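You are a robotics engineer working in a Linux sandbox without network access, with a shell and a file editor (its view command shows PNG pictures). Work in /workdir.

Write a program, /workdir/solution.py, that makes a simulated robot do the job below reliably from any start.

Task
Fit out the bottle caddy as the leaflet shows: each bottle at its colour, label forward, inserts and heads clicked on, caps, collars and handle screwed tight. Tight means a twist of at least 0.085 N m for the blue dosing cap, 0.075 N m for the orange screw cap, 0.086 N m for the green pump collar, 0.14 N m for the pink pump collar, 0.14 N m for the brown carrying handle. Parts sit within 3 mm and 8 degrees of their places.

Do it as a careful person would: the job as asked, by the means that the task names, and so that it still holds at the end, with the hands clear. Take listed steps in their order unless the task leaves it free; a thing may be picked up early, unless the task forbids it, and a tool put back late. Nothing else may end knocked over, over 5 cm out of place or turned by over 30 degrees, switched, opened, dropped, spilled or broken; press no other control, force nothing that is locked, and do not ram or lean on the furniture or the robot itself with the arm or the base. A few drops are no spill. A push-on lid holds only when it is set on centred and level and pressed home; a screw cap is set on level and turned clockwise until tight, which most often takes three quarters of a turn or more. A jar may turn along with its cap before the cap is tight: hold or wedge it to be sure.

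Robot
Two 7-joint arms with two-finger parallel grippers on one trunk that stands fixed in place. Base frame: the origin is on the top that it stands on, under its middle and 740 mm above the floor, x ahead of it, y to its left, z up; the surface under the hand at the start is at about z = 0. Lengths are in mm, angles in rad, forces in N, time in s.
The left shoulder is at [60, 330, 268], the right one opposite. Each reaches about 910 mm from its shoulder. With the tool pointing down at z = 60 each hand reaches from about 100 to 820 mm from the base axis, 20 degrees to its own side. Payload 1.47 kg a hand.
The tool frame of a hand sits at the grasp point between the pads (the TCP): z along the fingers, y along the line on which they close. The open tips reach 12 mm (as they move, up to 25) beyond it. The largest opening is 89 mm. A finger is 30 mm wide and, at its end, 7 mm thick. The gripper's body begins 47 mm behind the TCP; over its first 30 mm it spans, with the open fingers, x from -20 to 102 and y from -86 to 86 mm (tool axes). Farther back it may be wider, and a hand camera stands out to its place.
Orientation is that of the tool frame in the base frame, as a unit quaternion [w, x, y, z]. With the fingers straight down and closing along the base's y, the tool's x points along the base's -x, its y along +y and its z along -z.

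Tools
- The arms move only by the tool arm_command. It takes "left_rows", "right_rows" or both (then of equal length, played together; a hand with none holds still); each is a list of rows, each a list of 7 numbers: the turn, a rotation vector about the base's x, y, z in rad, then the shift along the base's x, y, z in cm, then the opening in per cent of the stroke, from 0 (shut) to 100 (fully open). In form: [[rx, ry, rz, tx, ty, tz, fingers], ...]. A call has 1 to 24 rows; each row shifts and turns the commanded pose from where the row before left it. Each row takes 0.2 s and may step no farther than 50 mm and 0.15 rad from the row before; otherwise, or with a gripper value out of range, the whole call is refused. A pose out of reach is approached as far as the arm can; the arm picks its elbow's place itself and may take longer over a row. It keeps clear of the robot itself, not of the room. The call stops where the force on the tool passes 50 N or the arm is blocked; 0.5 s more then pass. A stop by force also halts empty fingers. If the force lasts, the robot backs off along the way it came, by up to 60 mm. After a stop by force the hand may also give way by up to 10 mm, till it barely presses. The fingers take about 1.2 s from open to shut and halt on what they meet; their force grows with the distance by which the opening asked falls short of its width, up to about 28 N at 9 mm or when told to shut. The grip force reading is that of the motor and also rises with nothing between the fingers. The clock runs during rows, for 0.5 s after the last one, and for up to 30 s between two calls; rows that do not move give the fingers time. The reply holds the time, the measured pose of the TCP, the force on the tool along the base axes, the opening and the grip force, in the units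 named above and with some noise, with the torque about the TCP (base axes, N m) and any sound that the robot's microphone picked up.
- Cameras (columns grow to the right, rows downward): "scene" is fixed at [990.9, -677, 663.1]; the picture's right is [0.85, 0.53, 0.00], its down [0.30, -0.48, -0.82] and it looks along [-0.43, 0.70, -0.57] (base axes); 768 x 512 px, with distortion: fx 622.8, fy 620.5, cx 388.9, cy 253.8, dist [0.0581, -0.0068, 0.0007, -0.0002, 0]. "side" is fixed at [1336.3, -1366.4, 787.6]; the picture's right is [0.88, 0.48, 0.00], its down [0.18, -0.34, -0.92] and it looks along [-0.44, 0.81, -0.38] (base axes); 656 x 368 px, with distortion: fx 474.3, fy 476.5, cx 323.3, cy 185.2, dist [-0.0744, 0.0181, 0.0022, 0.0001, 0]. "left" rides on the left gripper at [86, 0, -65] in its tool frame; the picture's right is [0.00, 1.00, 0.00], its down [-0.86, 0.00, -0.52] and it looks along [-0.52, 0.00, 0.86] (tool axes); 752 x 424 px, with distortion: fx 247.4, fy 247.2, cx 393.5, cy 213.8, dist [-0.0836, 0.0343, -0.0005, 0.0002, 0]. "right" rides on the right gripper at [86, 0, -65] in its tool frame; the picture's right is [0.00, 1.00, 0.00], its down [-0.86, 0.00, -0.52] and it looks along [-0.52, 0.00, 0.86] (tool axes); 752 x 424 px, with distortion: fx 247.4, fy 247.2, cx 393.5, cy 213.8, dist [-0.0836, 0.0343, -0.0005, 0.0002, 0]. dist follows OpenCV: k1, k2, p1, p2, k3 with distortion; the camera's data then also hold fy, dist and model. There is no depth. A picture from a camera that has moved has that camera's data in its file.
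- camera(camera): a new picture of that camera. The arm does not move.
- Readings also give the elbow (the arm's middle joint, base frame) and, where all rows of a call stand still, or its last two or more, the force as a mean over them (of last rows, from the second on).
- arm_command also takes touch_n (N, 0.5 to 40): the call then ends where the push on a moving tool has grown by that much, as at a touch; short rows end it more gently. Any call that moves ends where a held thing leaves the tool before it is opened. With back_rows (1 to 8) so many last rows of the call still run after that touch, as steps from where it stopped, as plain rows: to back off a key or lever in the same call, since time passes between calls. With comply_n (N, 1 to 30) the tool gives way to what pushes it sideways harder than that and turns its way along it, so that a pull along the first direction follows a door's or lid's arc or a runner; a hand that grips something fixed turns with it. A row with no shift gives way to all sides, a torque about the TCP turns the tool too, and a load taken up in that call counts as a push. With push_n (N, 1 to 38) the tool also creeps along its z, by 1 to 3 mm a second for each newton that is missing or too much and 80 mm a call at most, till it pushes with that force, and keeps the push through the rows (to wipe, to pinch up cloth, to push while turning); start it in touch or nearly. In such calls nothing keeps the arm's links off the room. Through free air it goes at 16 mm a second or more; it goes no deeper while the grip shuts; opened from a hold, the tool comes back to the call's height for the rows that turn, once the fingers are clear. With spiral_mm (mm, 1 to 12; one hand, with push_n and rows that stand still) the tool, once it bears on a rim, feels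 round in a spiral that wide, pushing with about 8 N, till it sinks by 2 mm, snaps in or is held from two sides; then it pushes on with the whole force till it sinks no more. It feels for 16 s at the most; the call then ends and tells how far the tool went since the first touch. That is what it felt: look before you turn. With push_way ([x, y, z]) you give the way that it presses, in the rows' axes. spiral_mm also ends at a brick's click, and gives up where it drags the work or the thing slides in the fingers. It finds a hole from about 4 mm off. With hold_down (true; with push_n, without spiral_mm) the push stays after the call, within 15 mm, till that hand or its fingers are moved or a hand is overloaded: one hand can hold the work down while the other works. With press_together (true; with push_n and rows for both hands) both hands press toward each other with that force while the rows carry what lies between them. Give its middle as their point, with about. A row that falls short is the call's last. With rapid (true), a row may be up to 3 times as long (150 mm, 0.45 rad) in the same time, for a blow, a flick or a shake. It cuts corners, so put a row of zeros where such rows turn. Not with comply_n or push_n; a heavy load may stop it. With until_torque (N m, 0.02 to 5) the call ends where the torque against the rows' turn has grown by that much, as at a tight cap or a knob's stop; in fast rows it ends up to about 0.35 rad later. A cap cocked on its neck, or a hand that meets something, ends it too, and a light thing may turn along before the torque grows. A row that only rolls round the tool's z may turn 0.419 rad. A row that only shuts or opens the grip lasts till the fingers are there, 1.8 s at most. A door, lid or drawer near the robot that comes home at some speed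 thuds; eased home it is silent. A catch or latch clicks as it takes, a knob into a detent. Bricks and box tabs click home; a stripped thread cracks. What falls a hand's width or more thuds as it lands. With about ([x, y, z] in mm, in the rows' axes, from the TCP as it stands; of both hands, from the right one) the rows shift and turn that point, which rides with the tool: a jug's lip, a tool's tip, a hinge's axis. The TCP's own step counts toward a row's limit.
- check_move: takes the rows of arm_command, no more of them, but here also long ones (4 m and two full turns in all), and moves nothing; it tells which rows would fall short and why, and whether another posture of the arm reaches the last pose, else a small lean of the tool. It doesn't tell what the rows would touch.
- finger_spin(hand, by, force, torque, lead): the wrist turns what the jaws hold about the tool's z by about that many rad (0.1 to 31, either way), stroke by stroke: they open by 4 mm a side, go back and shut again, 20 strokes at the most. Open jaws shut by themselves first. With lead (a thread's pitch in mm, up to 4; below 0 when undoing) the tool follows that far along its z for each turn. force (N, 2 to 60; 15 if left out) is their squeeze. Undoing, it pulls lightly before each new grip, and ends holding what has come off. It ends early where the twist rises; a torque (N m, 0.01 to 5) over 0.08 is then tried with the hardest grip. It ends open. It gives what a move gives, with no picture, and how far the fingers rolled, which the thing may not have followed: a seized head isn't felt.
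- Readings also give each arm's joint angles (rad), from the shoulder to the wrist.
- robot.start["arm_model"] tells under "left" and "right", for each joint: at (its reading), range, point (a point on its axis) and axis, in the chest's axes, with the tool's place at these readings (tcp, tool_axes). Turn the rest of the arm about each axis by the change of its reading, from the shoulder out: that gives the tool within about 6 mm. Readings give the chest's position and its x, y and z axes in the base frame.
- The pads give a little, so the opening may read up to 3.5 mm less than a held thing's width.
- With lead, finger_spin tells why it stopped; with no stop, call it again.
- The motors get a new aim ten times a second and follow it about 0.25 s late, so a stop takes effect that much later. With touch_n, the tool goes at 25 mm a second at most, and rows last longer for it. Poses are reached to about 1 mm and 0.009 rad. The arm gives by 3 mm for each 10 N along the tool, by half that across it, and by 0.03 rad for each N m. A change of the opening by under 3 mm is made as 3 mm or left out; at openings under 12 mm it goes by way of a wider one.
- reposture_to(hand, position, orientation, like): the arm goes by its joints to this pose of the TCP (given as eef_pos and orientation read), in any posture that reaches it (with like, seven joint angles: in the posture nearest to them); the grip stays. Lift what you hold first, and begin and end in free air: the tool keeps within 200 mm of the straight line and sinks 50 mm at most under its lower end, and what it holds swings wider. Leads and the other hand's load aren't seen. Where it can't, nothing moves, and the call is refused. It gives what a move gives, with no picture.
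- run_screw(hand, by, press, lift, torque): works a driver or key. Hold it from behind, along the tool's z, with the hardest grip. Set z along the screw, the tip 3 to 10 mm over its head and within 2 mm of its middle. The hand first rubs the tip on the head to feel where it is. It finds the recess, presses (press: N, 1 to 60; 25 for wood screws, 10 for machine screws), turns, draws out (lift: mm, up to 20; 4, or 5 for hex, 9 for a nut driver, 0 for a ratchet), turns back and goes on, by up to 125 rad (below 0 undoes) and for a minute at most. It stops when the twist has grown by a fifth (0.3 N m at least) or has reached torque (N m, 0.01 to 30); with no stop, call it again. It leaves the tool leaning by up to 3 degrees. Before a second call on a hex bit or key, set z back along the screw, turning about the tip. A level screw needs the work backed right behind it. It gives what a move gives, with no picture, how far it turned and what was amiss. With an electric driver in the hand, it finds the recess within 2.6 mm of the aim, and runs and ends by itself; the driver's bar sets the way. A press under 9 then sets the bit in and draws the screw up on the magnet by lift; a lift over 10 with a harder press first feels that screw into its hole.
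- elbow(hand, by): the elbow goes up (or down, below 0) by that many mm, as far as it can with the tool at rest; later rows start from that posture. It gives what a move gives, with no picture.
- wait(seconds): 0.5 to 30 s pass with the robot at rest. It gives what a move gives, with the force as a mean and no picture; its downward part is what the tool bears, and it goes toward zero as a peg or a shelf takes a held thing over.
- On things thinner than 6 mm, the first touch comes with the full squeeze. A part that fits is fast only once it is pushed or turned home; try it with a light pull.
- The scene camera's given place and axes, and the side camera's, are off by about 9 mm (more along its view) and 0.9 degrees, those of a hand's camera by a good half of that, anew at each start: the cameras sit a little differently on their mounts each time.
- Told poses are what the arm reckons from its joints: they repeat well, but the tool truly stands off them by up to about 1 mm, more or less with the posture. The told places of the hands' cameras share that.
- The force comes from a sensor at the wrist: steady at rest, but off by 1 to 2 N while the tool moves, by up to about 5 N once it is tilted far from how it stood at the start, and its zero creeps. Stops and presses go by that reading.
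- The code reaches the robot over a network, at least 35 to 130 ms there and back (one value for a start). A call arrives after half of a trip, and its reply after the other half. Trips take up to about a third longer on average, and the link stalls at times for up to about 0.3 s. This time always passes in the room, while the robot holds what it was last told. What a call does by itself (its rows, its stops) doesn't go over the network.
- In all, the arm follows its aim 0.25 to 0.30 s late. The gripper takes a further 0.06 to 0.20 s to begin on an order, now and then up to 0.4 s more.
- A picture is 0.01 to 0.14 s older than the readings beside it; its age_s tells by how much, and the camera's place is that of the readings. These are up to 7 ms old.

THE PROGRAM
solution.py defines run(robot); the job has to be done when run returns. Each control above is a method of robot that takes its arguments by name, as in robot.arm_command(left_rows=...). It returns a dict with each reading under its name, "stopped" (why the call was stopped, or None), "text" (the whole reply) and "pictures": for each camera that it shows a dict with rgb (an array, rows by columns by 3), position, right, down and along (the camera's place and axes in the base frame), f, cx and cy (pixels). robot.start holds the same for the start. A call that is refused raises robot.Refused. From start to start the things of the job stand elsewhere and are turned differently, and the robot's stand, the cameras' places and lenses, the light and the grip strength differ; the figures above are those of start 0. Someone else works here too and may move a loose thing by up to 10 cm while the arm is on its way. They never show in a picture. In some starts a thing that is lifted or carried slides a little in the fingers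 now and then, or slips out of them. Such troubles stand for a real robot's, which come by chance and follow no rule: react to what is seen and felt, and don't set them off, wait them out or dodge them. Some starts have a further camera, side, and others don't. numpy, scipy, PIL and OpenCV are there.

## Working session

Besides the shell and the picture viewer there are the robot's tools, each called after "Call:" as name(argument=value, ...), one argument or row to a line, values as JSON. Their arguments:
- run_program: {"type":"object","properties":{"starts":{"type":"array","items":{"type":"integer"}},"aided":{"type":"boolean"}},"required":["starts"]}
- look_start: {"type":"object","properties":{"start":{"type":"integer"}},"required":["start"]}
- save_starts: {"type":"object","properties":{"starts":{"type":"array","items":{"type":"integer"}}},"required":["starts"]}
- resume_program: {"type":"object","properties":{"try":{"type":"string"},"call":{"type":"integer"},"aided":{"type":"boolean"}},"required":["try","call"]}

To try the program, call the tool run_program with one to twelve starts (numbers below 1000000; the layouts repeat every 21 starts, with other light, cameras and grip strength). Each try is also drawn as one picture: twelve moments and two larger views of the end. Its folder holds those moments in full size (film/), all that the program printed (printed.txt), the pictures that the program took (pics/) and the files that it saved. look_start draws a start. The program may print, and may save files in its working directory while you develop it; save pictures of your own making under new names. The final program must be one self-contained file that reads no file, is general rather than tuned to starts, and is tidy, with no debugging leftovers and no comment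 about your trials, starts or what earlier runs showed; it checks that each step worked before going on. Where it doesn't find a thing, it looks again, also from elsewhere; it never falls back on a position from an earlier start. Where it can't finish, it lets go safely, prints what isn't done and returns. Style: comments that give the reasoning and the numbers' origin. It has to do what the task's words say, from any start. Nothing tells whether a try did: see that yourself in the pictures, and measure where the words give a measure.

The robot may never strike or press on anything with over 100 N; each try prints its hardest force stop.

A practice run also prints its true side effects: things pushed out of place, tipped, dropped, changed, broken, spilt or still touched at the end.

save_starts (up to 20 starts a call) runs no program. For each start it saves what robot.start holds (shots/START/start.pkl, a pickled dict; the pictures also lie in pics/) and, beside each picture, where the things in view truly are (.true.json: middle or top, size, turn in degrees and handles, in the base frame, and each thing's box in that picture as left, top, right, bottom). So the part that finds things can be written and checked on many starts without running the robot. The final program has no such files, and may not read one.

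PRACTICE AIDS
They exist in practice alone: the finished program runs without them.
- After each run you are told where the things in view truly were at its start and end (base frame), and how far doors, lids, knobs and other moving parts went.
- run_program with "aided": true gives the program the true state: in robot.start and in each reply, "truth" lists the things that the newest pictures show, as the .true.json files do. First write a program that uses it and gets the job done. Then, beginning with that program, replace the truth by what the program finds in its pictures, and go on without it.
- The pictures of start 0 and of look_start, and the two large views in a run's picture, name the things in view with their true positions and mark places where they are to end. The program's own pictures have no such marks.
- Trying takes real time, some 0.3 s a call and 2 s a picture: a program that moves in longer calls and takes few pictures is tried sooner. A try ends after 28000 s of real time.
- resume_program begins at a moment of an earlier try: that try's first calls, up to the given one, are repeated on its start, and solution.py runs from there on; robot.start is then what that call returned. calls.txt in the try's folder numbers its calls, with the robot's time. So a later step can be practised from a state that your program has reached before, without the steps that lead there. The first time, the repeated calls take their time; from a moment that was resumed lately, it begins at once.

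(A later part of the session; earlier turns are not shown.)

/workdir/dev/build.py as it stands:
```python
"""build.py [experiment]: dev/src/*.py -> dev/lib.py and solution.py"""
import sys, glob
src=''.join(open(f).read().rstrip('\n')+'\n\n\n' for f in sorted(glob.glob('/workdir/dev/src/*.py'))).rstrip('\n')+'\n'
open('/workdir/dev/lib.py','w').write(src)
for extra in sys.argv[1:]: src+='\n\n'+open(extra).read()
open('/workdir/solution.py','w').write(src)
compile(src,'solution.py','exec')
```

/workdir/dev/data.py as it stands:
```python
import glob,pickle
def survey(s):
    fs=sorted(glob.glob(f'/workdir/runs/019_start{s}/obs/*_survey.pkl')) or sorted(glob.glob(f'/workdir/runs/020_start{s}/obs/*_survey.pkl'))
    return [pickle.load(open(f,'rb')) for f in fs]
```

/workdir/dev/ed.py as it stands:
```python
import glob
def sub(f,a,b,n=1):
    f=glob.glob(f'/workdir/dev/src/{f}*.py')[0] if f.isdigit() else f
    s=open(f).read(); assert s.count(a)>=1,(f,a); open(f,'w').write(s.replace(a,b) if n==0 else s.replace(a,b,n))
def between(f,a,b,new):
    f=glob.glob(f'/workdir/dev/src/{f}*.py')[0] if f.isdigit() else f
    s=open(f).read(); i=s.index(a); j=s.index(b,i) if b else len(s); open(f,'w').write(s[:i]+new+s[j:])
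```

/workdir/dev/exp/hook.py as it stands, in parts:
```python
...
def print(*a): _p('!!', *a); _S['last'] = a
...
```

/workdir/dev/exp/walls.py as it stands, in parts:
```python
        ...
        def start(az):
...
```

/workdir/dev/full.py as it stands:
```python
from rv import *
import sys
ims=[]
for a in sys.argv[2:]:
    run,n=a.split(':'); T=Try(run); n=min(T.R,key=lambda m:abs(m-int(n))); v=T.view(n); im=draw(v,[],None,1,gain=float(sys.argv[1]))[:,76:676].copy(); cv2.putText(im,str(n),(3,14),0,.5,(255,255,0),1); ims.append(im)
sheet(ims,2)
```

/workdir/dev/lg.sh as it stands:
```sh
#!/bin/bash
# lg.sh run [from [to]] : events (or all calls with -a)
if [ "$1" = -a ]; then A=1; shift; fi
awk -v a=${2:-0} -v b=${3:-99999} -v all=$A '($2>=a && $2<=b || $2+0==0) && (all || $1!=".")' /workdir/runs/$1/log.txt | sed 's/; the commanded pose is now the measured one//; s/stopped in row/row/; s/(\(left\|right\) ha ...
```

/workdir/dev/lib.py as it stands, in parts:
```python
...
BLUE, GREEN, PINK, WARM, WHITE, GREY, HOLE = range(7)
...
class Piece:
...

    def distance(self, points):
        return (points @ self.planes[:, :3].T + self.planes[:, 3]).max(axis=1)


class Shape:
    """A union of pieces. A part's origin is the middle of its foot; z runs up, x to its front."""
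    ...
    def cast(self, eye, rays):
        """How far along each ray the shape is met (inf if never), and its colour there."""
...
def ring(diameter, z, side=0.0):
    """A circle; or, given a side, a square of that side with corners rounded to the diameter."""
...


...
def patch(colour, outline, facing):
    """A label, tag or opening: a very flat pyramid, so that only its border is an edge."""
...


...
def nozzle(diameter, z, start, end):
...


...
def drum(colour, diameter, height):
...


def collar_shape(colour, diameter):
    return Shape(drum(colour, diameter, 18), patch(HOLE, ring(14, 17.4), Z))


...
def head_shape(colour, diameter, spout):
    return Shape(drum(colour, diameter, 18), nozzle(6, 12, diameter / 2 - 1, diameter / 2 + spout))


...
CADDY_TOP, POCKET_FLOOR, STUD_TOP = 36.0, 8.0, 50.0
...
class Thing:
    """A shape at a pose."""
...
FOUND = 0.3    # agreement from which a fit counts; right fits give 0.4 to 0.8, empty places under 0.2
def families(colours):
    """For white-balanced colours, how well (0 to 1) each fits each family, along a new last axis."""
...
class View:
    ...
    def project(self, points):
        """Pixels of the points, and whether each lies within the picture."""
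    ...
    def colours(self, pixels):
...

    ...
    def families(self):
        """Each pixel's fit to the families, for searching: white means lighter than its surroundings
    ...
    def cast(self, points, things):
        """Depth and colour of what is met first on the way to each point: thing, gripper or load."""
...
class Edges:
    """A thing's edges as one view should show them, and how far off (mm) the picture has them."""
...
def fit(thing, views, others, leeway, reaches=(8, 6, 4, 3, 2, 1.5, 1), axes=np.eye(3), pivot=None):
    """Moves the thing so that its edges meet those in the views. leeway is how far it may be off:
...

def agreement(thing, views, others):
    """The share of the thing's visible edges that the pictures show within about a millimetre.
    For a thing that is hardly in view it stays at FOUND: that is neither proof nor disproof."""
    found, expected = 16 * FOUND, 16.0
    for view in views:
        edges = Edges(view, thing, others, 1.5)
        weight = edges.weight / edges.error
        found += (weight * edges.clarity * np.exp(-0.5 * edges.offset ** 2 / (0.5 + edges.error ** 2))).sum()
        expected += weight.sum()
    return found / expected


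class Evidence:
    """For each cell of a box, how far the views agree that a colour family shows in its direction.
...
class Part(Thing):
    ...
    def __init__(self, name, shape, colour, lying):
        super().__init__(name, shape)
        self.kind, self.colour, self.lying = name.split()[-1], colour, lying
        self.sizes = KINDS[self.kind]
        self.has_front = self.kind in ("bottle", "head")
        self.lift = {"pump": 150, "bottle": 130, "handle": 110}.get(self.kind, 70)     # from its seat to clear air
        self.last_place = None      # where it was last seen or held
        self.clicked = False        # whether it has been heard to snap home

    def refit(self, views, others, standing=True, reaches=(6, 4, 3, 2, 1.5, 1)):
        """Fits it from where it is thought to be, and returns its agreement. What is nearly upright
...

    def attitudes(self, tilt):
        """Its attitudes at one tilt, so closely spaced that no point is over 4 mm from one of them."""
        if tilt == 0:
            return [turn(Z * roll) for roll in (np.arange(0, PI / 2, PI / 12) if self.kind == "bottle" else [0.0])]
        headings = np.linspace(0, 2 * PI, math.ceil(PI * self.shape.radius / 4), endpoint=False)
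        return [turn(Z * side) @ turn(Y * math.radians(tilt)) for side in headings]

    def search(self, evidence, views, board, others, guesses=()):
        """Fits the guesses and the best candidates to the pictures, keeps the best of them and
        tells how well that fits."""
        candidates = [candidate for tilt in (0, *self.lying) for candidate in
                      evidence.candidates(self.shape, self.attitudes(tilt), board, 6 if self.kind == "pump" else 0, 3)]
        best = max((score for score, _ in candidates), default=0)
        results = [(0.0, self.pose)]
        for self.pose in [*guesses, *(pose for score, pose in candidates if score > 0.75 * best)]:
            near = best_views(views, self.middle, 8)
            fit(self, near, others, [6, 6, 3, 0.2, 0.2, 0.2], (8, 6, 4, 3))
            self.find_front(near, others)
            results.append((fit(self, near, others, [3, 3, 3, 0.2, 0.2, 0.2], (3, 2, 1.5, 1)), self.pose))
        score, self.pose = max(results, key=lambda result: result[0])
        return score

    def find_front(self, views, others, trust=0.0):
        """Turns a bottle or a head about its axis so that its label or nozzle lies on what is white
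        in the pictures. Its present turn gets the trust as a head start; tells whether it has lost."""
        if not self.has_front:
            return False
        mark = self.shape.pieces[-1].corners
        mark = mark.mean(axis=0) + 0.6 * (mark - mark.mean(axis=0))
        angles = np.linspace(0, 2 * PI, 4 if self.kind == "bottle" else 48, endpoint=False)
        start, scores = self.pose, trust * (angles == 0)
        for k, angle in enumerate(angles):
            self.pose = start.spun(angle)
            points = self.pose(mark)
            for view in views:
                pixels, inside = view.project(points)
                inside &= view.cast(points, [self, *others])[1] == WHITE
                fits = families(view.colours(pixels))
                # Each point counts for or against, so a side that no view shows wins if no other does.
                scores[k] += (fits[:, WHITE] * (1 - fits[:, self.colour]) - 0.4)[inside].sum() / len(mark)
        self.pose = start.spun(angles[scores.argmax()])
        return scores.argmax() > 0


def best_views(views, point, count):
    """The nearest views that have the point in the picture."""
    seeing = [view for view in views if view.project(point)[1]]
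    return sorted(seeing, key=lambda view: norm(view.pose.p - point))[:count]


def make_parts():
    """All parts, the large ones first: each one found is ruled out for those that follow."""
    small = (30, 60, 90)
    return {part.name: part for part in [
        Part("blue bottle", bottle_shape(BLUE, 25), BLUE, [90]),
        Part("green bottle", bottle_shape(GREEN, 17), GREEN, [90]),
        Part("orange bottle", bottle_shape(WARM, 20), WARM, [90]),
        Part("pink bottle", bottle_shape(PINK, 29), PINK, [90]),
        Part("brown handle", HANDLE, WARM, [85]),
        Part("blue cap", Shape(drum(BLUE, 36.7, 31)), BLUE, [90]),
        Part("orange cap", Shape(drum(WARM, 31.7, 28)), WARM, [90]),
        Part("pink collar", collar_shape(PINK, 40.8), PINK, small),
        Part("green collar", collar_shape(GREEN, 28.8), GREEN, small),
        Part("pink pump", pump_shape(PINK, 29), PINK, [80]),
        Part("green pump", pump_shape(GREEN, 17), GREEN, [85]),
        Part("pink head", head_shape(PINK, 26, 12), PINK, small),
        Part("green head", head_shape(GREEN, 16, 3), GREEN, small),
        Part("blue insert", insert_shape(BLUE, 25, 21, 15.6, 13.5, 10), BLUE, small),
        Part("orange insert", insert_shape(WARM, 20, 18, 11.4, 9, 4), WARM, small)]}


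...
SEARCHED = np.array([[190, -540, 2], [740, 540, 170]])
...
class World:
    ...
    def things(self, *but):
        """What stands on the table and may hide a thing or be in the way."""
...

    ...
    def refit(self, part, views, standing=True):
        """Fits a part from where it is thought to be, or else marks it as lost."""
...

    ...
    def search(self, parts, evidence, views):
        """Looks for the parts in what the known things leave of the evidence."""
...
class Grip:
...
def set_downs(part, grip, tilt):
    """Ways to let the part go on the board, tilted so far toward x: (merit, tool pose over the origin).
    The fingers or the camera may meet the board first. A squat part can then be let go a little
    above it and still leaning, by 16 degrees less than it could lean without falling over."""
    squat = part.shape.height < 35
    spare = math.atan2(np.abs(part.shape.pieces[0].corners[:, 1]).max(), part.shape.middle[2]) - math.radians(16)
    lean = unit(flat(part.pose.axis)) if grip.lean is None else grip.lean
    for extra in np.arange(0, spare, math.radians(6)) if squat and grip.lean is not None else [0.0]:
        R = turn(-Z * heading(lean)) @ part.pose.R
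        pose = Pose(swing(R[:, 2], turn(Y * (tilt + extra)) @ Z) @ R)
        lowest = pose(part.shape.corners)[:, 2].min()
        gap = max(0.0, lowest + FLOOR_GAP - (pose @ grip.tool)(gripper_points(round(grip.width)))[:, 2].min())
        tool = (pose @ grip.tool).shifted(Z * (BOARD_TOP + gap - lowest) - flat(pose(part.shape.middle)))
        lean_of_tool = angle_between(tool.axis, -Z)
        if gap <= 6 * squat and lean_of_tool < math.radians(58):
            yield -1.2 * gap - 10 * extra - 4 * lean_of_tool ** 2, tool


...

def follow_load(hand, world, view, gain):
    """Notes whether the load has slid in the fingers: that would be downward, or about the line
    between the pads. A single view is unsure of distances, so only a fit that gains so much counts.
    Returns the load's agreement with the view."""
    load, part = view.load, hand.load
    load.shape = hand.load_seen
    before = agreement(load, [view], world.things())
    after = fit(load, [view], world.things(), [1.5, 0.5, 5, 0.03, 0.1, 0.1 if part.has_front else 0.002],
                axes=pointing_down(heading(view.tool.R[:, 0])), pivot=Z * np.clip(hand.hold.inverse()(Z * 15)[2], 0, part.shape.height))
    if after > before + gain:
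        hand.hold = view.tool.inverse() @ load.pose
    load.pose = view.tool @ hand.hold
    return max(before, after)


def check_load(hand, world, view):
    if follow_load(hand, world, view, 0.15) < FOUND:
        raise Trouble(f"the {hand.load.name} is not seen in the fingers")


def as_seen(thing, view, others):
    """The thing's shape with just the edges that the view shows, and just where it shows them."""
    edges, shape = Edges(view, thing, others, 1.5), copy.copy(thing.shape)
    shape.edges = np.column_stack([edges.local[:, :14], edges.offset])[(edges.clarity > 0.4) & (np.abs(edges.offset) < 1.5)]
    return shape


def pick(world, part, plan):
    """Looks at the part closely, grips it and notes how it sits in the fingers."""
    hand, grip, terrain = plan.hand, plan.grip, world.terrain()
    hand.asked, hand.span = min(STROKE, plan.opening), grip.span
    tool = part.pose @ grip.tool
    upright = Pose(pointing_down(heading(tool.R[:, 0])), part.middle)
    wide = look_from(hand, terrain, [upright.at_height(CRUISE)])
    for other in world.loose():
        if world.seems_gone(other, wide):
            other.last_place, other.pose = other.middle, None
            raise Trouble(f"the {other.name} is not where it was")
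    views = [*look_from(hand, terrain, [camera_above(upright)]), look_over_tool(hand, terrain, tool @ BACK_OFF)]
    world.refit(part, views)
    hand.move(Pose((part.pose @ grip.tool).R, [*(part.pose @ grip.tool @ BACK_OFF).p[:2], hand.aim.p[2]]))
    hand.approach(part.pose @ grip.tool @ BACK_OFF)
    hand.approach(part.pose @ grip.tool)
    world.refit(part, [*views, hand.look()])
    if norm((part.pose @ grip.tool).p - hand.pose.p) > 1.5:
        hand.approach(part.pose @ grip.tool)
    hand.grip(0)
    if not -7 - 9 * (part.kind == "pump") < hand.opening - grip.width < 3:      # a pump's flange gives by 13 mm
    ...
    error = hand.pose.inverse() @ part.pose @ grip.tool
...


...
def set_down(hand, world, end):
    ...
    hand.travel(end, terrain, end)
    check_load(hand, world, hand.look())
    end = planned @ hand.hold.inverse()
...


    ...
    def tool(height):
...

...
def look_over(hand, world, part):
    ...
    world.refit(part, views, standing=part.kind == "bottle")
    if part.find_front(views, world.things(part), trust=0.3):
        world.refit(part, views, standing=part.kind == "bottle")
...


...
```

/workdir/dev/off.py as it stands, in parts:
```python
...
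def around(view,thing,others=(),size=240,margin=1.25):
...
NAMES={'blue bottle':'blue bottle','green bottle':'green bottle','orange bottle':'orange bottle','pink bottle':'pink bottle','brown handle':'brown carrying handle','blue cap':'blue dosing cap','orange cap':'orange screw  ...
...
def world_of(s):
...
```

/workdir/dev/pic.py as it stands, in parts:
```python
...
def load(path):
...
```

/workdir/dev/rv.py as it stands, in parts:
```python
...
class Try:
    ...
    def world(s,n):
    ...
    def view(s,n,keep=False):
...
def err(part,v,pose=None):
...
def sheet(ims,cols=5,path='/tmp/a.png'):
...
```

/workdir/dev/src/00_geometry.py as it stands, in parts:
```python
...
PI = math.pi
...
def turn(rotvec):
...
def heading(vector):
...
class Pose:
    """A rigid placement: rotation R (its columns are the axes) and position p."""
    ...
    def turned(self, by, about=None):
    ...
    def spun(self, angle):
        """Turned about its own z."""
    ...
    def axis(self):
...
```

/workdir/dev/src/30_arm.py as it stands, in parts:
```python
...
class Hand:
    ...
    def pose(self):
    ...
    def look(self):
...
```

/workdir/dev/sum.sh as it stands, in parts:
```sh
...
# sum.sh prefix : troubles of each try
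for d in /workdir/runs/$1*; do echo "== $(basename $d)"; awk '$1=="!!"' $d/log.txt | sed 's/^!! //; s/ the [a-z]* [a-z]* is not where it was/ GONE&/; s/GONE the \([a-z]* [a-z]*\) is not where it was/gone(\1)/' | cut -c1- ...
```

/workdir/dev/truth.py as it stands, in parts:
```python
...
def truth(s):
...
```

View /tmp/a.png

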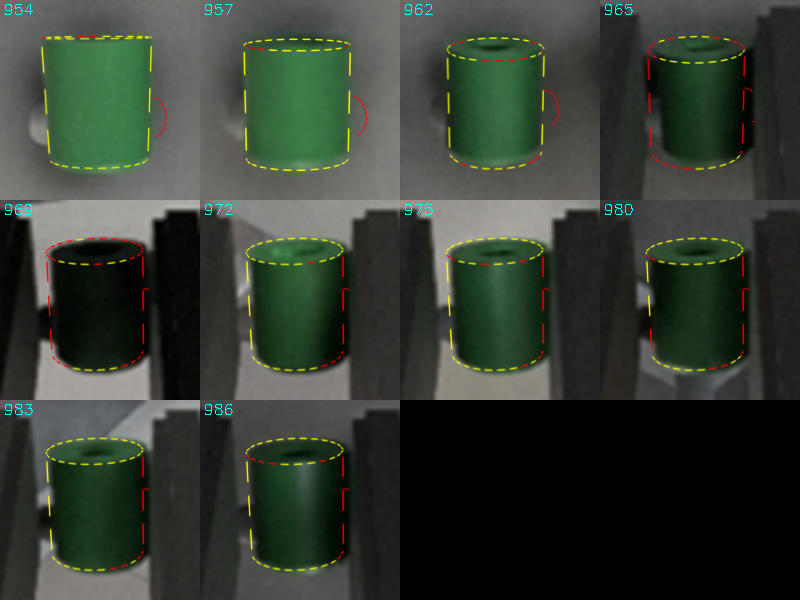

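```bash
cd /workdir/dev; W=170 bash lg.sh -a 030_start12 812 846 | grep -v "arm 1 \[\|camera" | cut -c1-150|tail -18; python full.py 1.5 030_start12:833 030_start12:841; python - <<'E'
from rv import *
T=Try('030_start12'); v=T.view(841); print(v.truth['pink foam head']); w=T.world(841); print(w.board.pose.p, np.degrees(heading(w.board.pose.R[:,0])), w.stand.pose.p, np.degrees(heading(w.stand.pose.R[:,0])), np.round(v.tool.R,2))
E
```

```text
> 827 1170s shift pink head
< 827 1170s best_plan pink head None
< 827 1170s best_plan pink head left lean 0>28 width 26 open 40 cpu 96
> 827 1170s pick pink head
. 828 1177s l arm 17 [459.9 347.2 205.4] F [-0.4 -0.6 0.8] Tz0.010 o39.3 j1 0.42 j7 0.06 
. 831 1180s l arm 7 [390.3 347.5 52.1] F [-0.8 -0.8 0.5] Tz0.000 o39.3 j1 0.39 j7 0.02 
. 834 1182s l arm 3 [466.5 347.3 69.3] F [-0.8 -0.5 0.5] Tz0.010 o39.3 j1 0.41 j7 -0.08 
< 836 1183s refit pink head 0.35 nv2 [455.9 348.4 2.8] t21.4 y16.8 err[-1.5 1.4 -3.1] t21/90 y104/-175
. 837 1184s l arm 2 [459.1 346.4 69.2] F [-0.3 -0.6 0.2] Tz0.010 o39.3 j1 0.41 j7 -0.13 
. 838 1185s l arm 1 {'touch_n': 6} [458.6 346.9 59.6] F [-0.5 -0.5 0.6] Tz0.020 o39.3 j1 0.41 j7 -0.16 
. 839 1186s l arm 2 {'touch_n': 6} [461.3 347.4 34.7] F [-2.0 0.4 3.5] Tz-0.020 o39.3 j1 0.39 j7 -0.24 
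< 841 1187s refit pink head 0.36 nv3 [455.9 350.0 1.6] t20.6 y15.4 err[-1.8 2.3 -3.9] t21/90 y102/-175
. 842 1189s l arm 1 {'touch_n': 6} [461.9 345.5 36.3] F [-0.5 -0.5 1.1] Tz0.010 o39.3 j1 0.45 j7 -0.14 row 1 : TOUCH; the commanded pose now lies on t
!! 842 1189s pink head: the left hand has met something on its way
> 842 1189s recover pink head
> 842 1189s review
. 843 1190s l arm 2 [461.5 346.0 68.8] F [-0.1 -0.7 0.5] Tz0.020 o39.3 j1 0.46 j7 -0.06 
. 844 1194s l arm 16 [429.8 319.9 229.7] F [-0.5 -0.6 0.5] Tz0.010 o39.3 j1 0.72 j7 -2.10 
{'name': 'pink foam head', 'centre': [466.0, 348.0, 12.0], 'size': [26.0, 38.0, 18.0], 'yaw': -175.0, 'tilt': 90, 'foot_top_z': [-3.0, 28.0], 'n': 841}
[485.31 -61.19  -0.  ] 1.5293333537899183 [388.38 193.03   8.  ] 1.5197242328208038 [[ 0.99 -0.13  0.11]
 [-0.13 -0.99  0.02]
 [ 0.11 -0.03 -0.99]]
```

View /tmp/a.png

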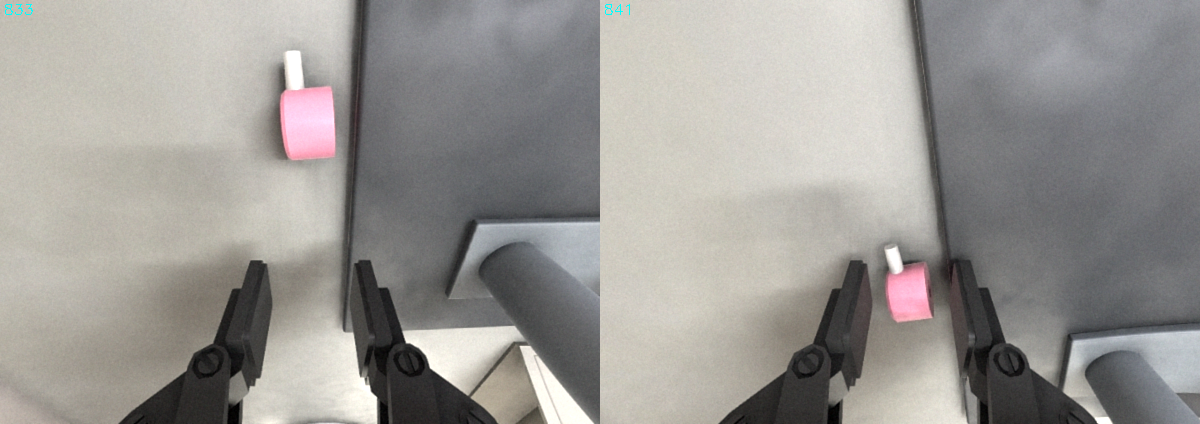

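```bash
cd /workdir/dev; python - <<'E'
from ed import *
between('26','''        candidates = [candidate for tilt''','''    def find_front''','''        # A head's nozzle may point anywhere, so its body is found first.
        body = Thing(self.name, Shape(*self.shape.pieces[:-1]) if self.kind == "head" else self.shape)
        candidates = [candidate for tilt in (0, *self.lying) for candidate in
                      evidence.candidates(body.shape, self.attitudes(tilt), board, 6 if self.kind == "pump" else 0, 3)]
        best = max((score for score, _ in candidates), default=0)
        results = [(0.0, self.pose)]
        for body.pose in [*guesses, *(pose for score, pose in candidates if score > 0.75 * best)]:
            near = best_views(views, body.middle, 8)
            fit(body, near, others, [6, 6, 3, 0.2, 0.2, 0.2], (8, 6, 4, 3))
            self.pose = body.pose
            self.find_front(near, others)
            results.append((fit(self, near, others, [3, 3, 3, 0.2, 0.2, 0.2], (3, 2, 1.5, 1)), self.pose))
        score, self.pose = max(results, key=lambda result: result[0])
        return score

''')
sub('10','''    return Shape(drum(colour, diameter, 18), nozzle(''','''    return Shape(drum(colour, diameter, 18), patch(HOLE, ring(7.5, 0), -Z), nozzle(''')
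E
python build.py; cat > t_exam.py <<'E'
from rv import *
import sys
def exam(run,name,n,show=False):
    T=Try(run); ns=[k for k in T.R if k<=n][-4:]; vs=[T.view(k) for k in ns]; w=T.world(ns[-1]); p=w.parts[name]
    box=p.middle+np.outer([-1,1],[1,1,1])*(p.shape.radius+40)
    w.search([p],Evidence(vs,*np.maximum(box,SEARCHED[0])),vs)
    print(run,name,n,'%.2f'%p.score,p.pose and err(p,vs[-1]),p.pose and np.round(p.pose.R[:,0],2))
    return [around(v,p,[],200,1.4) for v in vs]
if __name__=='__main__':
    ims=exam('030_start12','pink head',827)+exam('030_start7','green head',948)
    exam('030_start12','pink head',872); exam('030_start12','pink head',917);exam('030_start12','green head',945); exam('030_start0','green head',937); exam('030_start0','pink head',871)
    sheet(ims,4)
E
python t_exam.py; cat t_survey.py | head -40
```

```text
030_start12 pink head 827 0.49 err[-0.1  -0.33  2.53] t88.8/90 y-176.5/-175 [0.92 0.11 0.37]
030_start7 green head 948 0.80 err[ 0.93  0.39 -0.45] t90.0/90 y-95.7/-96 [ 0.09  0.84 -0.53]
030_start12 pink head 872 0.69 err[ 0.45 -0.11 -0.42] t90.0/90 y-173.1/-175 [ 0.99  0.12 -0.12]
030_start12 pink head 917 0.65 err[ 0.47 -0.03 -0.33] t90.5/90 y-169.0/-175 [ 0.98  0.12 -0.13]
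030_start12 green head 945 0.71 err[-0.22  0.19 -0.97] t0.8/0 y52.7/54 [ 0.8  -0.61  0.01]
030_start0 green head 937 0.60 err[-0.15 -0.06 -1.39] t1.6/0 y-104.2/-105 [-0.97  0.25  0.03]
030_start0 pink head 871 0.53 err[ 0.54 -0.2  -1.  ] t3.9/0 y-59.6/-59 [-0.86 -0.51  0.06]
from off import *
import resource
for s in map(int,sys.argv[1:]):
    hands,views=load_views(s); w=World(); t=time.time(); w.read_survey(views); T=truth(s); line=[]
    for n,p in w.parts.items():
        tr=T[NAMES[n]]
        if p.pose is None: line.append('%s NONE %.2f;'%(n,p.score)); continue
        d=boxmid(p)-tr['centre']; dt=np.degrees(p.pose.tilt)-tr['tilt']
        dy=np.degrees(wrap(heading(p.pose.R[:,1])-np.radians(tr['yaw']))) if p.kind in('bottle','head') and tr['tilt']<5 else 0
        if norm(d)>3.2 or abs(dt)>7 or p.score<0.42 or abs(dy)>6: line.append('%s %.2f %s t%.0f y%.0f;'%(n[0]+n.split()[1][:3],p.score,d.round(0),dt,dy))
    save_world(f'/workdir/dev/cache/w{s}.pkl',w,hands)
    print(s,'%.0fs %dMB'%(time.time()-t,resource.getrusage(0).ru_maxrss/1024),*line,flush=True)
```

```bash
cd /workdir/dev; cat > t_front.py <<'E'
from rv import *
import re
def scores_of(part,views,others):
    mark=part.shape.pieces[-1].corners; mark=mark.mean(axis=0)+0.6*(mark-mark.mean(axis=0))
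    angles=np.linspace(-PI,PI,48,endpoint=False); start=part.pose; out=[]
    sh=copy.copy(part.shape); sh.edges=part.shape.pieces[-1].edges
    for a in angles:
        part.pose=start.spun(a); pts=part.pose(mark); s=0; e=0
        for v in views:
            px,ins=v.project(pts); ins&=v.cast(pts,[part,*others])[1]==WHITE
            f=families(v.colours(px)); s+=(f[:,WHITE]*(1-f[:,part.colour])-.4)[ins].sum()/len(mark)
            E=Edges(v,Thing('m',sh,part.pose),others,1.5)
            e+=(E.weight*(E.clarity*np.exp(-0.5*E.offset**2/(0.5+E.error**2))-0.3)).sum()/20
        out.append((s,e,s+e))
    part.pose=start; return angles,np.array(out)
def rep(p,vs,w):
    a,s=scores_of(p,vs,w.things(p)); return ' '.join('%d/%.1f'%(np.degrees(a[s[:,k].argmax()]),s[np.abs(a)<.2,k].max()-s[np.abs(a)>.45,k].max()) for k in range(3))
T=Try('030_start12'); ns=[k for k in T.R if k<=917][-4:]; vs=[T.view(k) for k in ns]; w=T.world(917); p=w.parts['pink head']
w.search([p],Evidence(vs,*np.maximum(p.middle+np.outer([-1,1],[1,1,1])*60,SEARCHED[0])),vs)
for n in (827,872,917): t=time.time(); print(n,rep(p,[T.view(k) for k in [k for k in T.R if k<=n][-4:]],w),time.time()-t)
for d in sorted(glob.glob('/workdir/runs/030*')):
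    run=d.split('/')[-1]; T=Try(run); o=[]
    for l in open(d+'/log.txt'):
        m=re.match(r'<\s+(\d+) \S+ (search|look_over \w+) (\w+ head)',l)
        if not m or int(m[1])<100: continue
        n=int(m[1]); ns=[k for k in T.R if k<=n][-(4 if m[2]=='search' else 3):]; vs=[T.view(k) for k in ns]
        nxt=min([k for k in T.R if k>n] or [n]); w=T.world(nxt if m[2]=='search' else n); p=w.parts[m[3]]
        t=vs[-1].truth.get(NAMES[m[3]])
        if p.pose is None or not t or t['tilt']>10 or len(o)>3: continue
        p.pose=Pose(turn(Z*(np.radians(t['yaw'])-PI/2)),p.pose.p); p.refit(vs,w.things(p),m[2]=='search')
        o.append('%s%s '%(m[3][0],m[2][0])+rep(p,vs,w))
    print(run[4:],' | '.join(o))
E
python t_front.py
```

```text
Traceback (most recent call last):
  File "/workdir/dev/t_front.py", line 18, in <module>
    T=Try('030_start12'); ns=[k for k in T.R if k<=917][-4:]; vs=[T.view(k) for k in ns]; w=T.world(917); p=w.parts['pink head']
                                                                                            ~~~~~~~^^^^^
  File "/workdir/dev/rv.py", line 13, in world
    r=s.R[n]; w=World()
      ~~~^^^
KeyError: 917
```

```bash
cd /workdir/dev; sed -i 's/        r=s.R\[n\]; w=World()/        r=s.R[max(k for k in s.R if k<=n)]; w=World()/' rv.py; python t_front.py
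```

```text
827 7/0.0 127/-0.5 127/-0.4 0.6446864604949951
872 7/0.2 135/-0.7 135/-0.4 0.6486465930938721
917 7/0.3 112/-0.4 -172/-0.1 0.6500434875488281
start0 ps 0/2.2 0/3.3 0/5.5 | pl 0/0.3 0/3.4 0/4.2 | gs 0/1.5 0/1.0 0/2.5 | gs 7/1.1 0/1.3 0/2.4
start12 gs -7/1.1 0/1.5 0/2.8 | gl 0/0.9 0/1.2 0/2.6 | gs 0/1.1 0/0.8 0/2.3 | gs -7/1.2 0/0.8 -7/2.0
start13 gs 0/1.6 -7/1.0 0/2.7 | gs 0/1.6 0/1.2 0/2.8 | gl 0/1.4 0/1.9 0/3.7 | gl 0/1.5 0/2.0 0/3.8
start3 ps 0/1.9 0/3.9 0/6.0 | pl 0/0.8 0/2.8 0/3.9 | gs 0/1.5 0/1.4 0/2.9 | gl 0/1.2 0/2.0 0/3.4
start4 ps 0/2.1 0/3.9 0/6.0 | pl 0/0.6 0/2.8 0/3.7 | gs 0/1.2 0/1.3 0/2.6 | gs 0/1.2 0/1.0 0/2.2
start5 ps 0/3.2 0/3.9 0/7.1 | pl 0/1.0 0/2.9 0/3.9 | gs 0/1.8 0/1.2 0/3.0 | gl 0/0.8 0/1.5 0/2.2
start7 ps 0/2.5 0/3.0 0/5.5 | pl 0/0.9 0/2.9 0/4.0
start8 ps 0/2.0 0/4.1 0/6.2 | pl 0/0.3 0/3.4 0/4.5 | gs 0/1.3 0/1.3 0/2.6 | gl 0/1.2 0/1.9 0/3.2
```

```bash
cd /workdir/dev; python - <<'E'
from t_exam import *
ims=exam('030_start12','pink head',827)+exam('030_start12','pink head',917); sheet(ims,4)
E
```

```text
030_start12 pink head 827 0.49 err[-0.1  -0.33  2.53] t88.8/90 y-176.5/-175 [0.92 0.11 0.37]
030_start12 pink head 917 0.65 err[ 0.47 -0.03 -0.33] t90.5/90 y-169.0/-175 [ 0.98  0.12 -0.13]
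```

View /tmp/a.png

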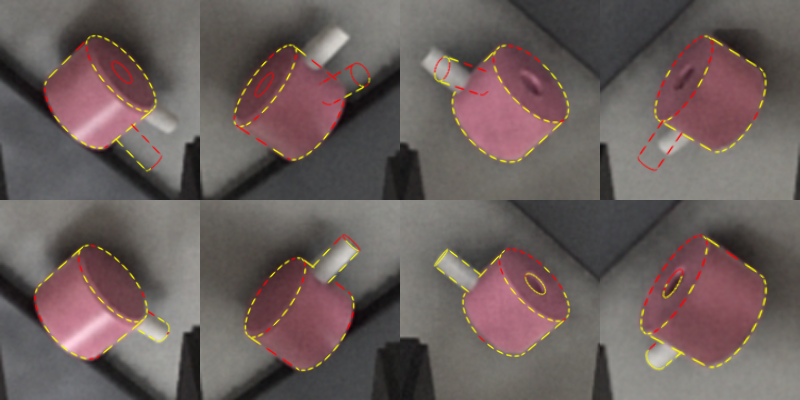

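```bash
cd /workdir/dev; python - <<'E'
from ed import *
between('20','def agreement(thing',None,'''def tally(thing, views, others):
    """How much of the thing's edges the pictures show within about a millimetre, and how much
    they should show; the sharper a view, the more it counts."""
    found = expected = 0.0
    for view in views:
        edges = Edges(view, thing, others, 1.5)
        weight = edges.weight / edges.error
        found += (weight * edges.clarity * np.exp(-0.5 * edges.offset ** 2 / (0.5 + edges.error ** 2))).sum()
        expected += weight.sum()
    return found, expected


def agreement(thing, views, others):
    """The share of the thing's visible edges that are found. For a thing that is hardly in view
    it stays at FOUND: that is neither proof nor disproof."""
    found, expected = tally(thing, views, others)
    return (found + 16 * FOUND) / (expected + 16)


def support(thing, views, others):
    """Like agreement, but it grows with each edge that the thing's pose accounts for."""
    found, expected = tally(thing, views, others)
    return found - FOUND * expected
''')
sub('10','''    def distance(self, points):
        """About how far''','''    def with_edges(self, edges):
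        """The same solid, but looked for by these edges alone."""
        shape = copy.copy(self)
        shape.edges = edges
        return shape

    def distance(self, points):
        """About how far''')
sub('10','''def collar_shape(colour, diameter):
    return Shape(drum(colour, diameter, 18), patch(HOLE, ring(14, 17.4), Z))
''','''def cap_shape(colour, diameter, height, *more):
    return Shape(drum(colour, diameter, height), patch(HOLE, ring(diameter - 5.7, 0), -Z), *more)


def collar_shape(colour, diameter):
    return cap_shape(colour, diameter, 18, patch(HOLE, ring(14, 17.4), Z))
''')
sub('26','Shape(drum(BLUE, 36.7, 31))','cap_shape(BLUE, 36.7, 31)'); sub('26','Shape(drum(WARM, 31.7, 28))','cap_shape(WARM, 31.7, 28)')
between('26','''    def attitudes(self''','''def best_views''','''    def attitudes(self, tilt):
        """Its attitudes at one tilt, so closely spaced that no point is over 4 mm from one of them."""
        if tilt % 180 == 0:
            sides = np.arange(0, PI / 2, PI / 12) if self.kind == "bottle" else [0.0]
        else:
            sides = np.linspace(0, 2 * PI, math.ceil(PI * self.shape.radius / 4), endpoint=False)
        return [turn(Z * side) @ turn(Y * math.radians(tilt)) for side in sides]

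    def search(self, evidence, views, board, others, guesses=()):
        """Fits the guesses and the best candidates to the pictures, keeps the best of them and
        tells how well that fits. What has been lost may rest at any tilt, and on the caddy too."""
        lost = self.pose is None and self.last_place is not None
        tilts = {0, *self.lying, *range(30, 181 if self.squat else 91, 30) * lost}
        raised = CADDY_TOP if lost else 6 * (self.kind == "pump")
        # A head's nozzle may point anywhere, so its body is found first.
        body = Thing(self.name, Shape(*self.shape.pieces[:-1]) if self.kind == "head" else self.shape)
        candidates = [candidate for tilt in tilts for candidate in evidence.candidates(body.shape, self.attitudes(tilt), board, raised, 3)]
        best = max((score for score, _ in candidates), default=0)
        results = []
        for body.pose in [*guesses, *(pose for score, pose in candidates if score > 0.75 * best)]:
            near = best_views(views, body.middle, 8)
            fit(body, near, others, [6, 6, 3, 0.2, 0.2, 0.2], (8, 6, 4, 3))
            results.append((fit(body, near, others, [3, 3, 3, 0.2, 0.2, 0.2], (3, 2, 1.5, 1)), body.pose))
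        if not results:
            return 0.0
        body.pose = max(results, key=lambda result: result[0])[1]
        # A squat part has much the same outline from both ends: the one that explains more wins.
        near, ends = best_views(views, body.middle, 8), []
        for self.pose in [body.pose, body.pose.turned(PI * body.pose.R[:, 0], body.middle)][:1 + self.squat]:
            self.find_front(near, others)
            score = fit(self, near, others, [3, 3, 3, 0.2, 0.2, 0.2], (3, 2, 1.5, 1))
            ends.append((support(self, near, others) * (1 + 0.1 * self.pose.axis[2]), score, self.pose))
        _, score, self.pose = max(ends, key=lambda end: end[0])
        return score

    def find_front(self, views, others, trust=0.0):
        """Turns a bottle or a head about its axis so that its label or nozzle lies on white, and on
        edges, in the pictures. Its present turn gets the trust as a head start; tells if it has lost."""
        if not self.has_front:
            return False
        piece = self.shape.pieces[-1]
        mark = Thing("mark", self.shape.with_edges(piece.edges))
        inner = piece.corners.mean(axis=0) + 0.6 * (piece.corners - piece.corners.mean(axis=0))
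        angles = np.linspace(0, 2 * PI, 4 if self.kind == "bottle" else 48, endpoint=False)
        scores = trust * (angles == 0)
        for k, angle in enumerate(angles):
            mark.pose = self.pose.spun(angle)
            scores[k] += support(mark, views, others) / 100
            for view in views:
                pixels, inside = view.project(mark.pose(inner))
                inside &= view.cast(mark.pose(inner), [mark, *others])[1] == WHITE
                fits = families(view.colours(pixels))
                # Each point counts for or against, so a side that no view shows wins if no other does.
                scores[k] += (fits[:, WHITE] * (1 - fits[:, self.colour]) - 0.4)[inside].sum() / len(inner)
        self.pose = self.pose.spun(angles[scores.argmax()])
        return scores.argmax() > 0


''')
sub('26','range(30, 181 if self.squat else 91, 30) * lost}','range(30, (181 if self.squat else 91) * lost, 30)}')
sub('26','''        self.lift = {''','''        self.squat = shape.height < 35
        self.lift = {''')
sub('45','''    squat = part.shape.height < 35
''',''); sub('45','if squat and grip','if part.squat and grip'); sub('45','6 * squat','6 * part.squat')
between('50','def check_load(hand','def pick(world','''def as_seen(thing, view, others):
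    """The thing's shape with just the edges that the view shows, and just where it shows them."""
    edges = Edges(view, thing, others, 1.5)
    shown = (edges.clarity > 0.4) & (np.abs(edges.offset) < 1.5)
    return thing.shape.with_edges(np.column_stack([edges.local[:, :14], edges.offset])[shown])


''')
sub('50','check_load(hand, world, hand.look())','follow_load(hand, world, hand.look())')
sub('50','check_load(hand, world, view)','follow_load(hand, world, view)')
sub('50','def follow_load(hand, world, view, gain):','def follow_load(hand, world, view, gain=0.15):')
sub('50','''only a fit that gains so much counts.
    Returns the load's agreement with the view."""''','''only a fit that gains so much counts."""''')
sub('50','''    load.pose = view.tool @ hand.hold
    return max(before, after)
''','''    load.pose = view.tool @ hand.hold
''')
sub('50','trust=0.3','trust=1.0')
E
python build.py; python t_exam.py; cat > /tmp/sv.sh <<'E'
cd /workdir/dev; (python t_survey.py 0 1 2 3 4 5 6 7 8 9 > /tmp/s1.txt 2>&1 &  python t_survey.py 10 11 12 13 14 15 16 17 19 20 > /tmp/s2.txt 2>&1; wait); cat /tmp/s1.txt /tmp/s2.txt | cut -c1-250
E
bash /tmp/sv.sh
```

```text
030_start12 pink head 827 0.61 err[ 0.31 -0.54  0.43] t90.8/90 y-47.2/-175 [1.   0.08 0.01]
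030_start7 green head 948 0.80 err[ 0.94  0.32 -0.54] t90.1/90 y-95.8/-96 [ 0.09  0.81 -0.58]
030_start12 pink head 872 0.66 err[ 0.61 -0.55  0.33] t90.6/90 y-43.0/-175 [1.   0.07 0.01]
030_start12 pink head 917 0.60 err[ 0.55 -0.55  0.35] t90.9/90 y-74.1/-175 [1.   0.06 0.  ]
030_start12 green head 945 0.70 err[-0.24  0.18 -0.99] t0.6/0 y51.7/54 [ 0.78 -0.62  0.01]
030_start0 green head 937 0.60 err[-0.15 -0.06 -1.39] t1.6/0 y-104.1/-105 [-0.97  0.24  0.03]
030_start0 pink head 871 0.53 err[ 0.55 -0.2  -1.  ] t3.8/0 y-59.6/-59 [-0.86 -0.51  0.06]
0 55s 245MB
1 57s 255MB
2 53s 294MB
3 53s 294MB bcap 0.47 [ 0. -1. -3.] t2 y0;
4 48s 298MB
5 44s 321MB
6 42s 321MB
7 48s 321MB
8 53s 321MB bcap 0.69 [-1.  1. -3.] t1 y0;
9 52s 321MB bbot 0.39 [-1.  2. -0.] t1 y-60; ghea 0.67 [ 0.  0. -2.] t7 y7;
10 55s 228MB ghea 0.60 [ 1. -0. -2.] t3 y8;
11 53s 228MB phea 0.39 [-0.  1. -1.] t1 y1;
12 53s 228MB bbot 0.37 [-1. -2. -0.] t2 y-131;
13 56s 332MB pbot 0.54 [-0. -1. -1.] t0 y-90;
14 49s 332MB bbot 0.38 [-1. -2. -1.] t2 y66; bcap 0.46 [ 1. -0. -3.] t1 y0;
15 41s 332MB phea 0.39 [ 0. -1.  0.] t3 y-0;
16 39s 332MB
17 48s 332MB
19 55s 332MB ghea 0.66 [-0.  0. -1.] t2 y6;
20 56s 332MB
```

```bash
cd /workdir/dev; python - <<'E'
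from ed import *
sub('26','''        # A head's nozzle may point anywhere, so its body is found first.
        body = Thing(self.name, Shape(*self.shape.pieces[:-1]) if self.kind == "head" else self.shape)''','''        # A label or nozzle may face anywhere, so the body is found first.
        body = Thing(self.name, Shape(*self.shape.pieces[:-1]) if self.has_front else self.shape)''')
E
python build.py; (python t_survey.py 9 12 > /tmp/s1.txt 2>&1 &  python t_survey.py 13 14 > /tmp/s2.txt 2>&1; wait); cat /tmp/s1.txt /tmp/s2.txt | cut -c1-250; cat off.py | head -60
```

```text
9 54s 320MB bbot 0.40 [-0.  3. -0.] t3 y-26; ghea 0.67 [ 0.  0. -2.] t7 y7;
12 53s 320MB bbot 0.37 [-1. -2. -0.] t2 y-129;
13 58s 330MB pbot 0.54 [-0. -1. -1.] t0 y-90;
14 56s 330MB bcap 0.46 [ 1. -0. -3.] t1 y0;
"""offline helpers: views from saved pictures"""
import sys; sys.path.insert(0,'/workdir/dev')
import subprocess
from lib import *
import lib, pickle, glob, time
from data import survey
from truth import truth
from mont import mont
np.set_printoptions(precision=2,suppress=True,linewidth=200)
class FakeHand:
    def __init__(s,name): s.name=name; s.mount=NOMINAL_MOUNT; s.balance=np.ones(3); s.opening=88.7; s.load=None; s.side=1 if name=='left' else -1
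def mkview(p,hands):
    h=hands[p['cam']]; h.opening=float(p['st'][h.name+'_opening'])
    axes=np.column_stack([p['right'],p['down'],p['along']])
    tool=Pose(turn(rotvec(axes)),p['position'])@NOMINAL_MOUNT.inverse()
    return View(p,h,tool)
def load_views(s):
    hands={n:FakeHand(n) for n in('left','right')}
    return hands,[mkview(p,hands) for p in survey(s)]
def draw(view,things,box=None,s=4,reach=1.5,gain=1.0):
    im=np.clip(view.rgb*view.hand.balance*gain,0,255).astype(np.uint8)[...,::-1]
    if box is None: box=(0,0,752,424)
    l,t,r,b=box; pad=400
    im=cv2.copyMakeBorder(im,pad,pad,pad,pad,cv2.BORDER_CONSTANT)[t+pad:b+pad,l+pad:r+pad]
    im=cv2.resize(im,None,fx=s,fy=s,interpolation=cv2.INTER_CUBIC)
    for th in things:
        e=Edges(view,th,[o for o in things if o is not th],reach)
        if not len(e.points): continue
        d=e.local[:,3:6]@th.pose.R.T*e.local[:,12:13]*0.3
        A=(view.project(e.points-d)[0]-[l,t]+.5)*s; B=(view.project(e.points+d)[0]-[l,t]+.5)*s
        for a,b_,c,o in zip(A,B,e.clarity,e.offset):
            col=(0,255,255) if c>0.4 and abs(o)<1 else (0,0,255)
            cv2.line(im,tuple((a*16).astype(int)),tuple((b_*16).astype(int)),col,1,cv2.LINE_AA,4)
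    return im
def around(view,thing,others=(),size=240,margin=1.25):
    px,ok=view.project(thing.pose(thing.shape.corners)); c=(px.min(0)+px.max(0))/2; r=int(max(np.ptp(px,axis=0))*margin/2)+3
    r=min(r,300); c=np.clip(c,[-90,-90],[840,510]).astype(int)
    return cv2.resize(draw(view,[thing,*others],(c[0]-r,c[1]-r,c[0]+r,c[1]+r),max(1,round(size/2/r))),(size,size))
def calibrated(s):
    hands,views=load_views(s); m,b,c=pickle.load(open(f'/tmp/cal{s}.pkl','rb'))
    for n,h in hands.items(): h.mount,h.balance=m[n]
    return hands,views,Thing('board',BOARD,b),Thing('caddy',CADDY,c)
NAMES={'blue bottle':'blue bottle','green bottle':'green bottle','orange bottle':'orange bottle','pink bottle':'pink bottle','brown handle':'brown carrying handle','blue cap':'blue dosing cap','orange cap':'orange screw cap','pink collar':'pink pump collar','green collar':'green pump collar','pink pump':'thick foam pump','green pump':'thin spray pump','pink head':'pink foam head','green head':'green spray head','blue insert':'pale blue pour spout','orange insert':'pale orange dropper plug'}
def boxmid(p): return p.pose((p.shape.low+p.shape.high)/2)
def save_world(path,w,hands):
    pickle.dump(({t.name:t.pose for t in (w.board,w.caddy,w.stand,w.leaflet,*w.parts.values())},None,{n:(h.mount,h.balance) for n,h in hands.items()}),open(path,'wb'))
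def world_of(s):
    hands,views=load_views(s); P,cl,m=pickle.load(open(f'/workdir/dev/cache/w{s}.pkl','rb')); w=World()
    for t in (w.board,w.caddy,w.stand,w.leaflet,*w.parts.values()): t.pose=P[t.name]
    for n,h in hands.items(): h.mount,h.balance=m[n]
    return w,hands,views
```

```bash
cd /workdir/dev; cat > a_.py <<'E'
from rv import *
ims=[]
for s,name in ((13,'pink bottle'),(12,'blue bottle'),(9,'blue bottle')):
    w,hands,views=world_of(s); p=w.parts[name]; tr=truth(s)[name]; near=best_views(views,p.middle,8); others=w.things(p)
    p.pose=Pose(turn(Z*(np.radians(tr['yaw'])-PI/2)),[*p.pose.p[:2],8]); p.refit(near,others)
    piece=p.shape.pieces[-1]; mark=Thing('m',p.shape.with_edges(piece.edges)); inner=piece.corners.mean(axis=0)+0.6*(piece.corners-piece.corners.mean(axis=0)); o=[]
    for a in np.arange(8)*PI/4:
        mark.pose=p.pose.spun(a); sc=0
        for v in near:
            px,ins=v.project(mark.pose(inner)); ins&=v.cast(mark.pose(inner),[mark,*others])[1]==WHITE; f=families(v.colours(px)); sc+=(f[:,WHITE]*(1-f[:,p.colour])-.4)[ins].sum()/len(inner)
        o.append('%.1f/%.1f'%(sc,support(mark,near,others)/100))
    print(s,name,'%.2f'%agreement(p,near,others),*o)
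    ims+=[around(v,p,[],150,1.2) for v in near]
sheet(ims,8)
E
python a_.py
```

```text
13 pink bottle 0.53 -0.3/-1.1 -1.5/-3.0 -2.0/-4.1 -2.2/-4.1 -1.6/-3.0 -0.8/-1.6 -0.4/-0.9 0.0/-0.2
12 blue bottle 0.68 2.0/3.2 -0.4/-1.8 -2.0/-3.4 -1.2/-2.3 -0.4/-1.1 -0.4/-0.4 -0.4/-0.9 0.2/-0.6
9 blue bottle 0.55 0.5/0.2 -1.2/-2.6 -3.2/-5.5 -2.8/-5.6 -1.9/-3.9 -0.6/-1.0 0.0/-0.2 0.0/-0.0
```

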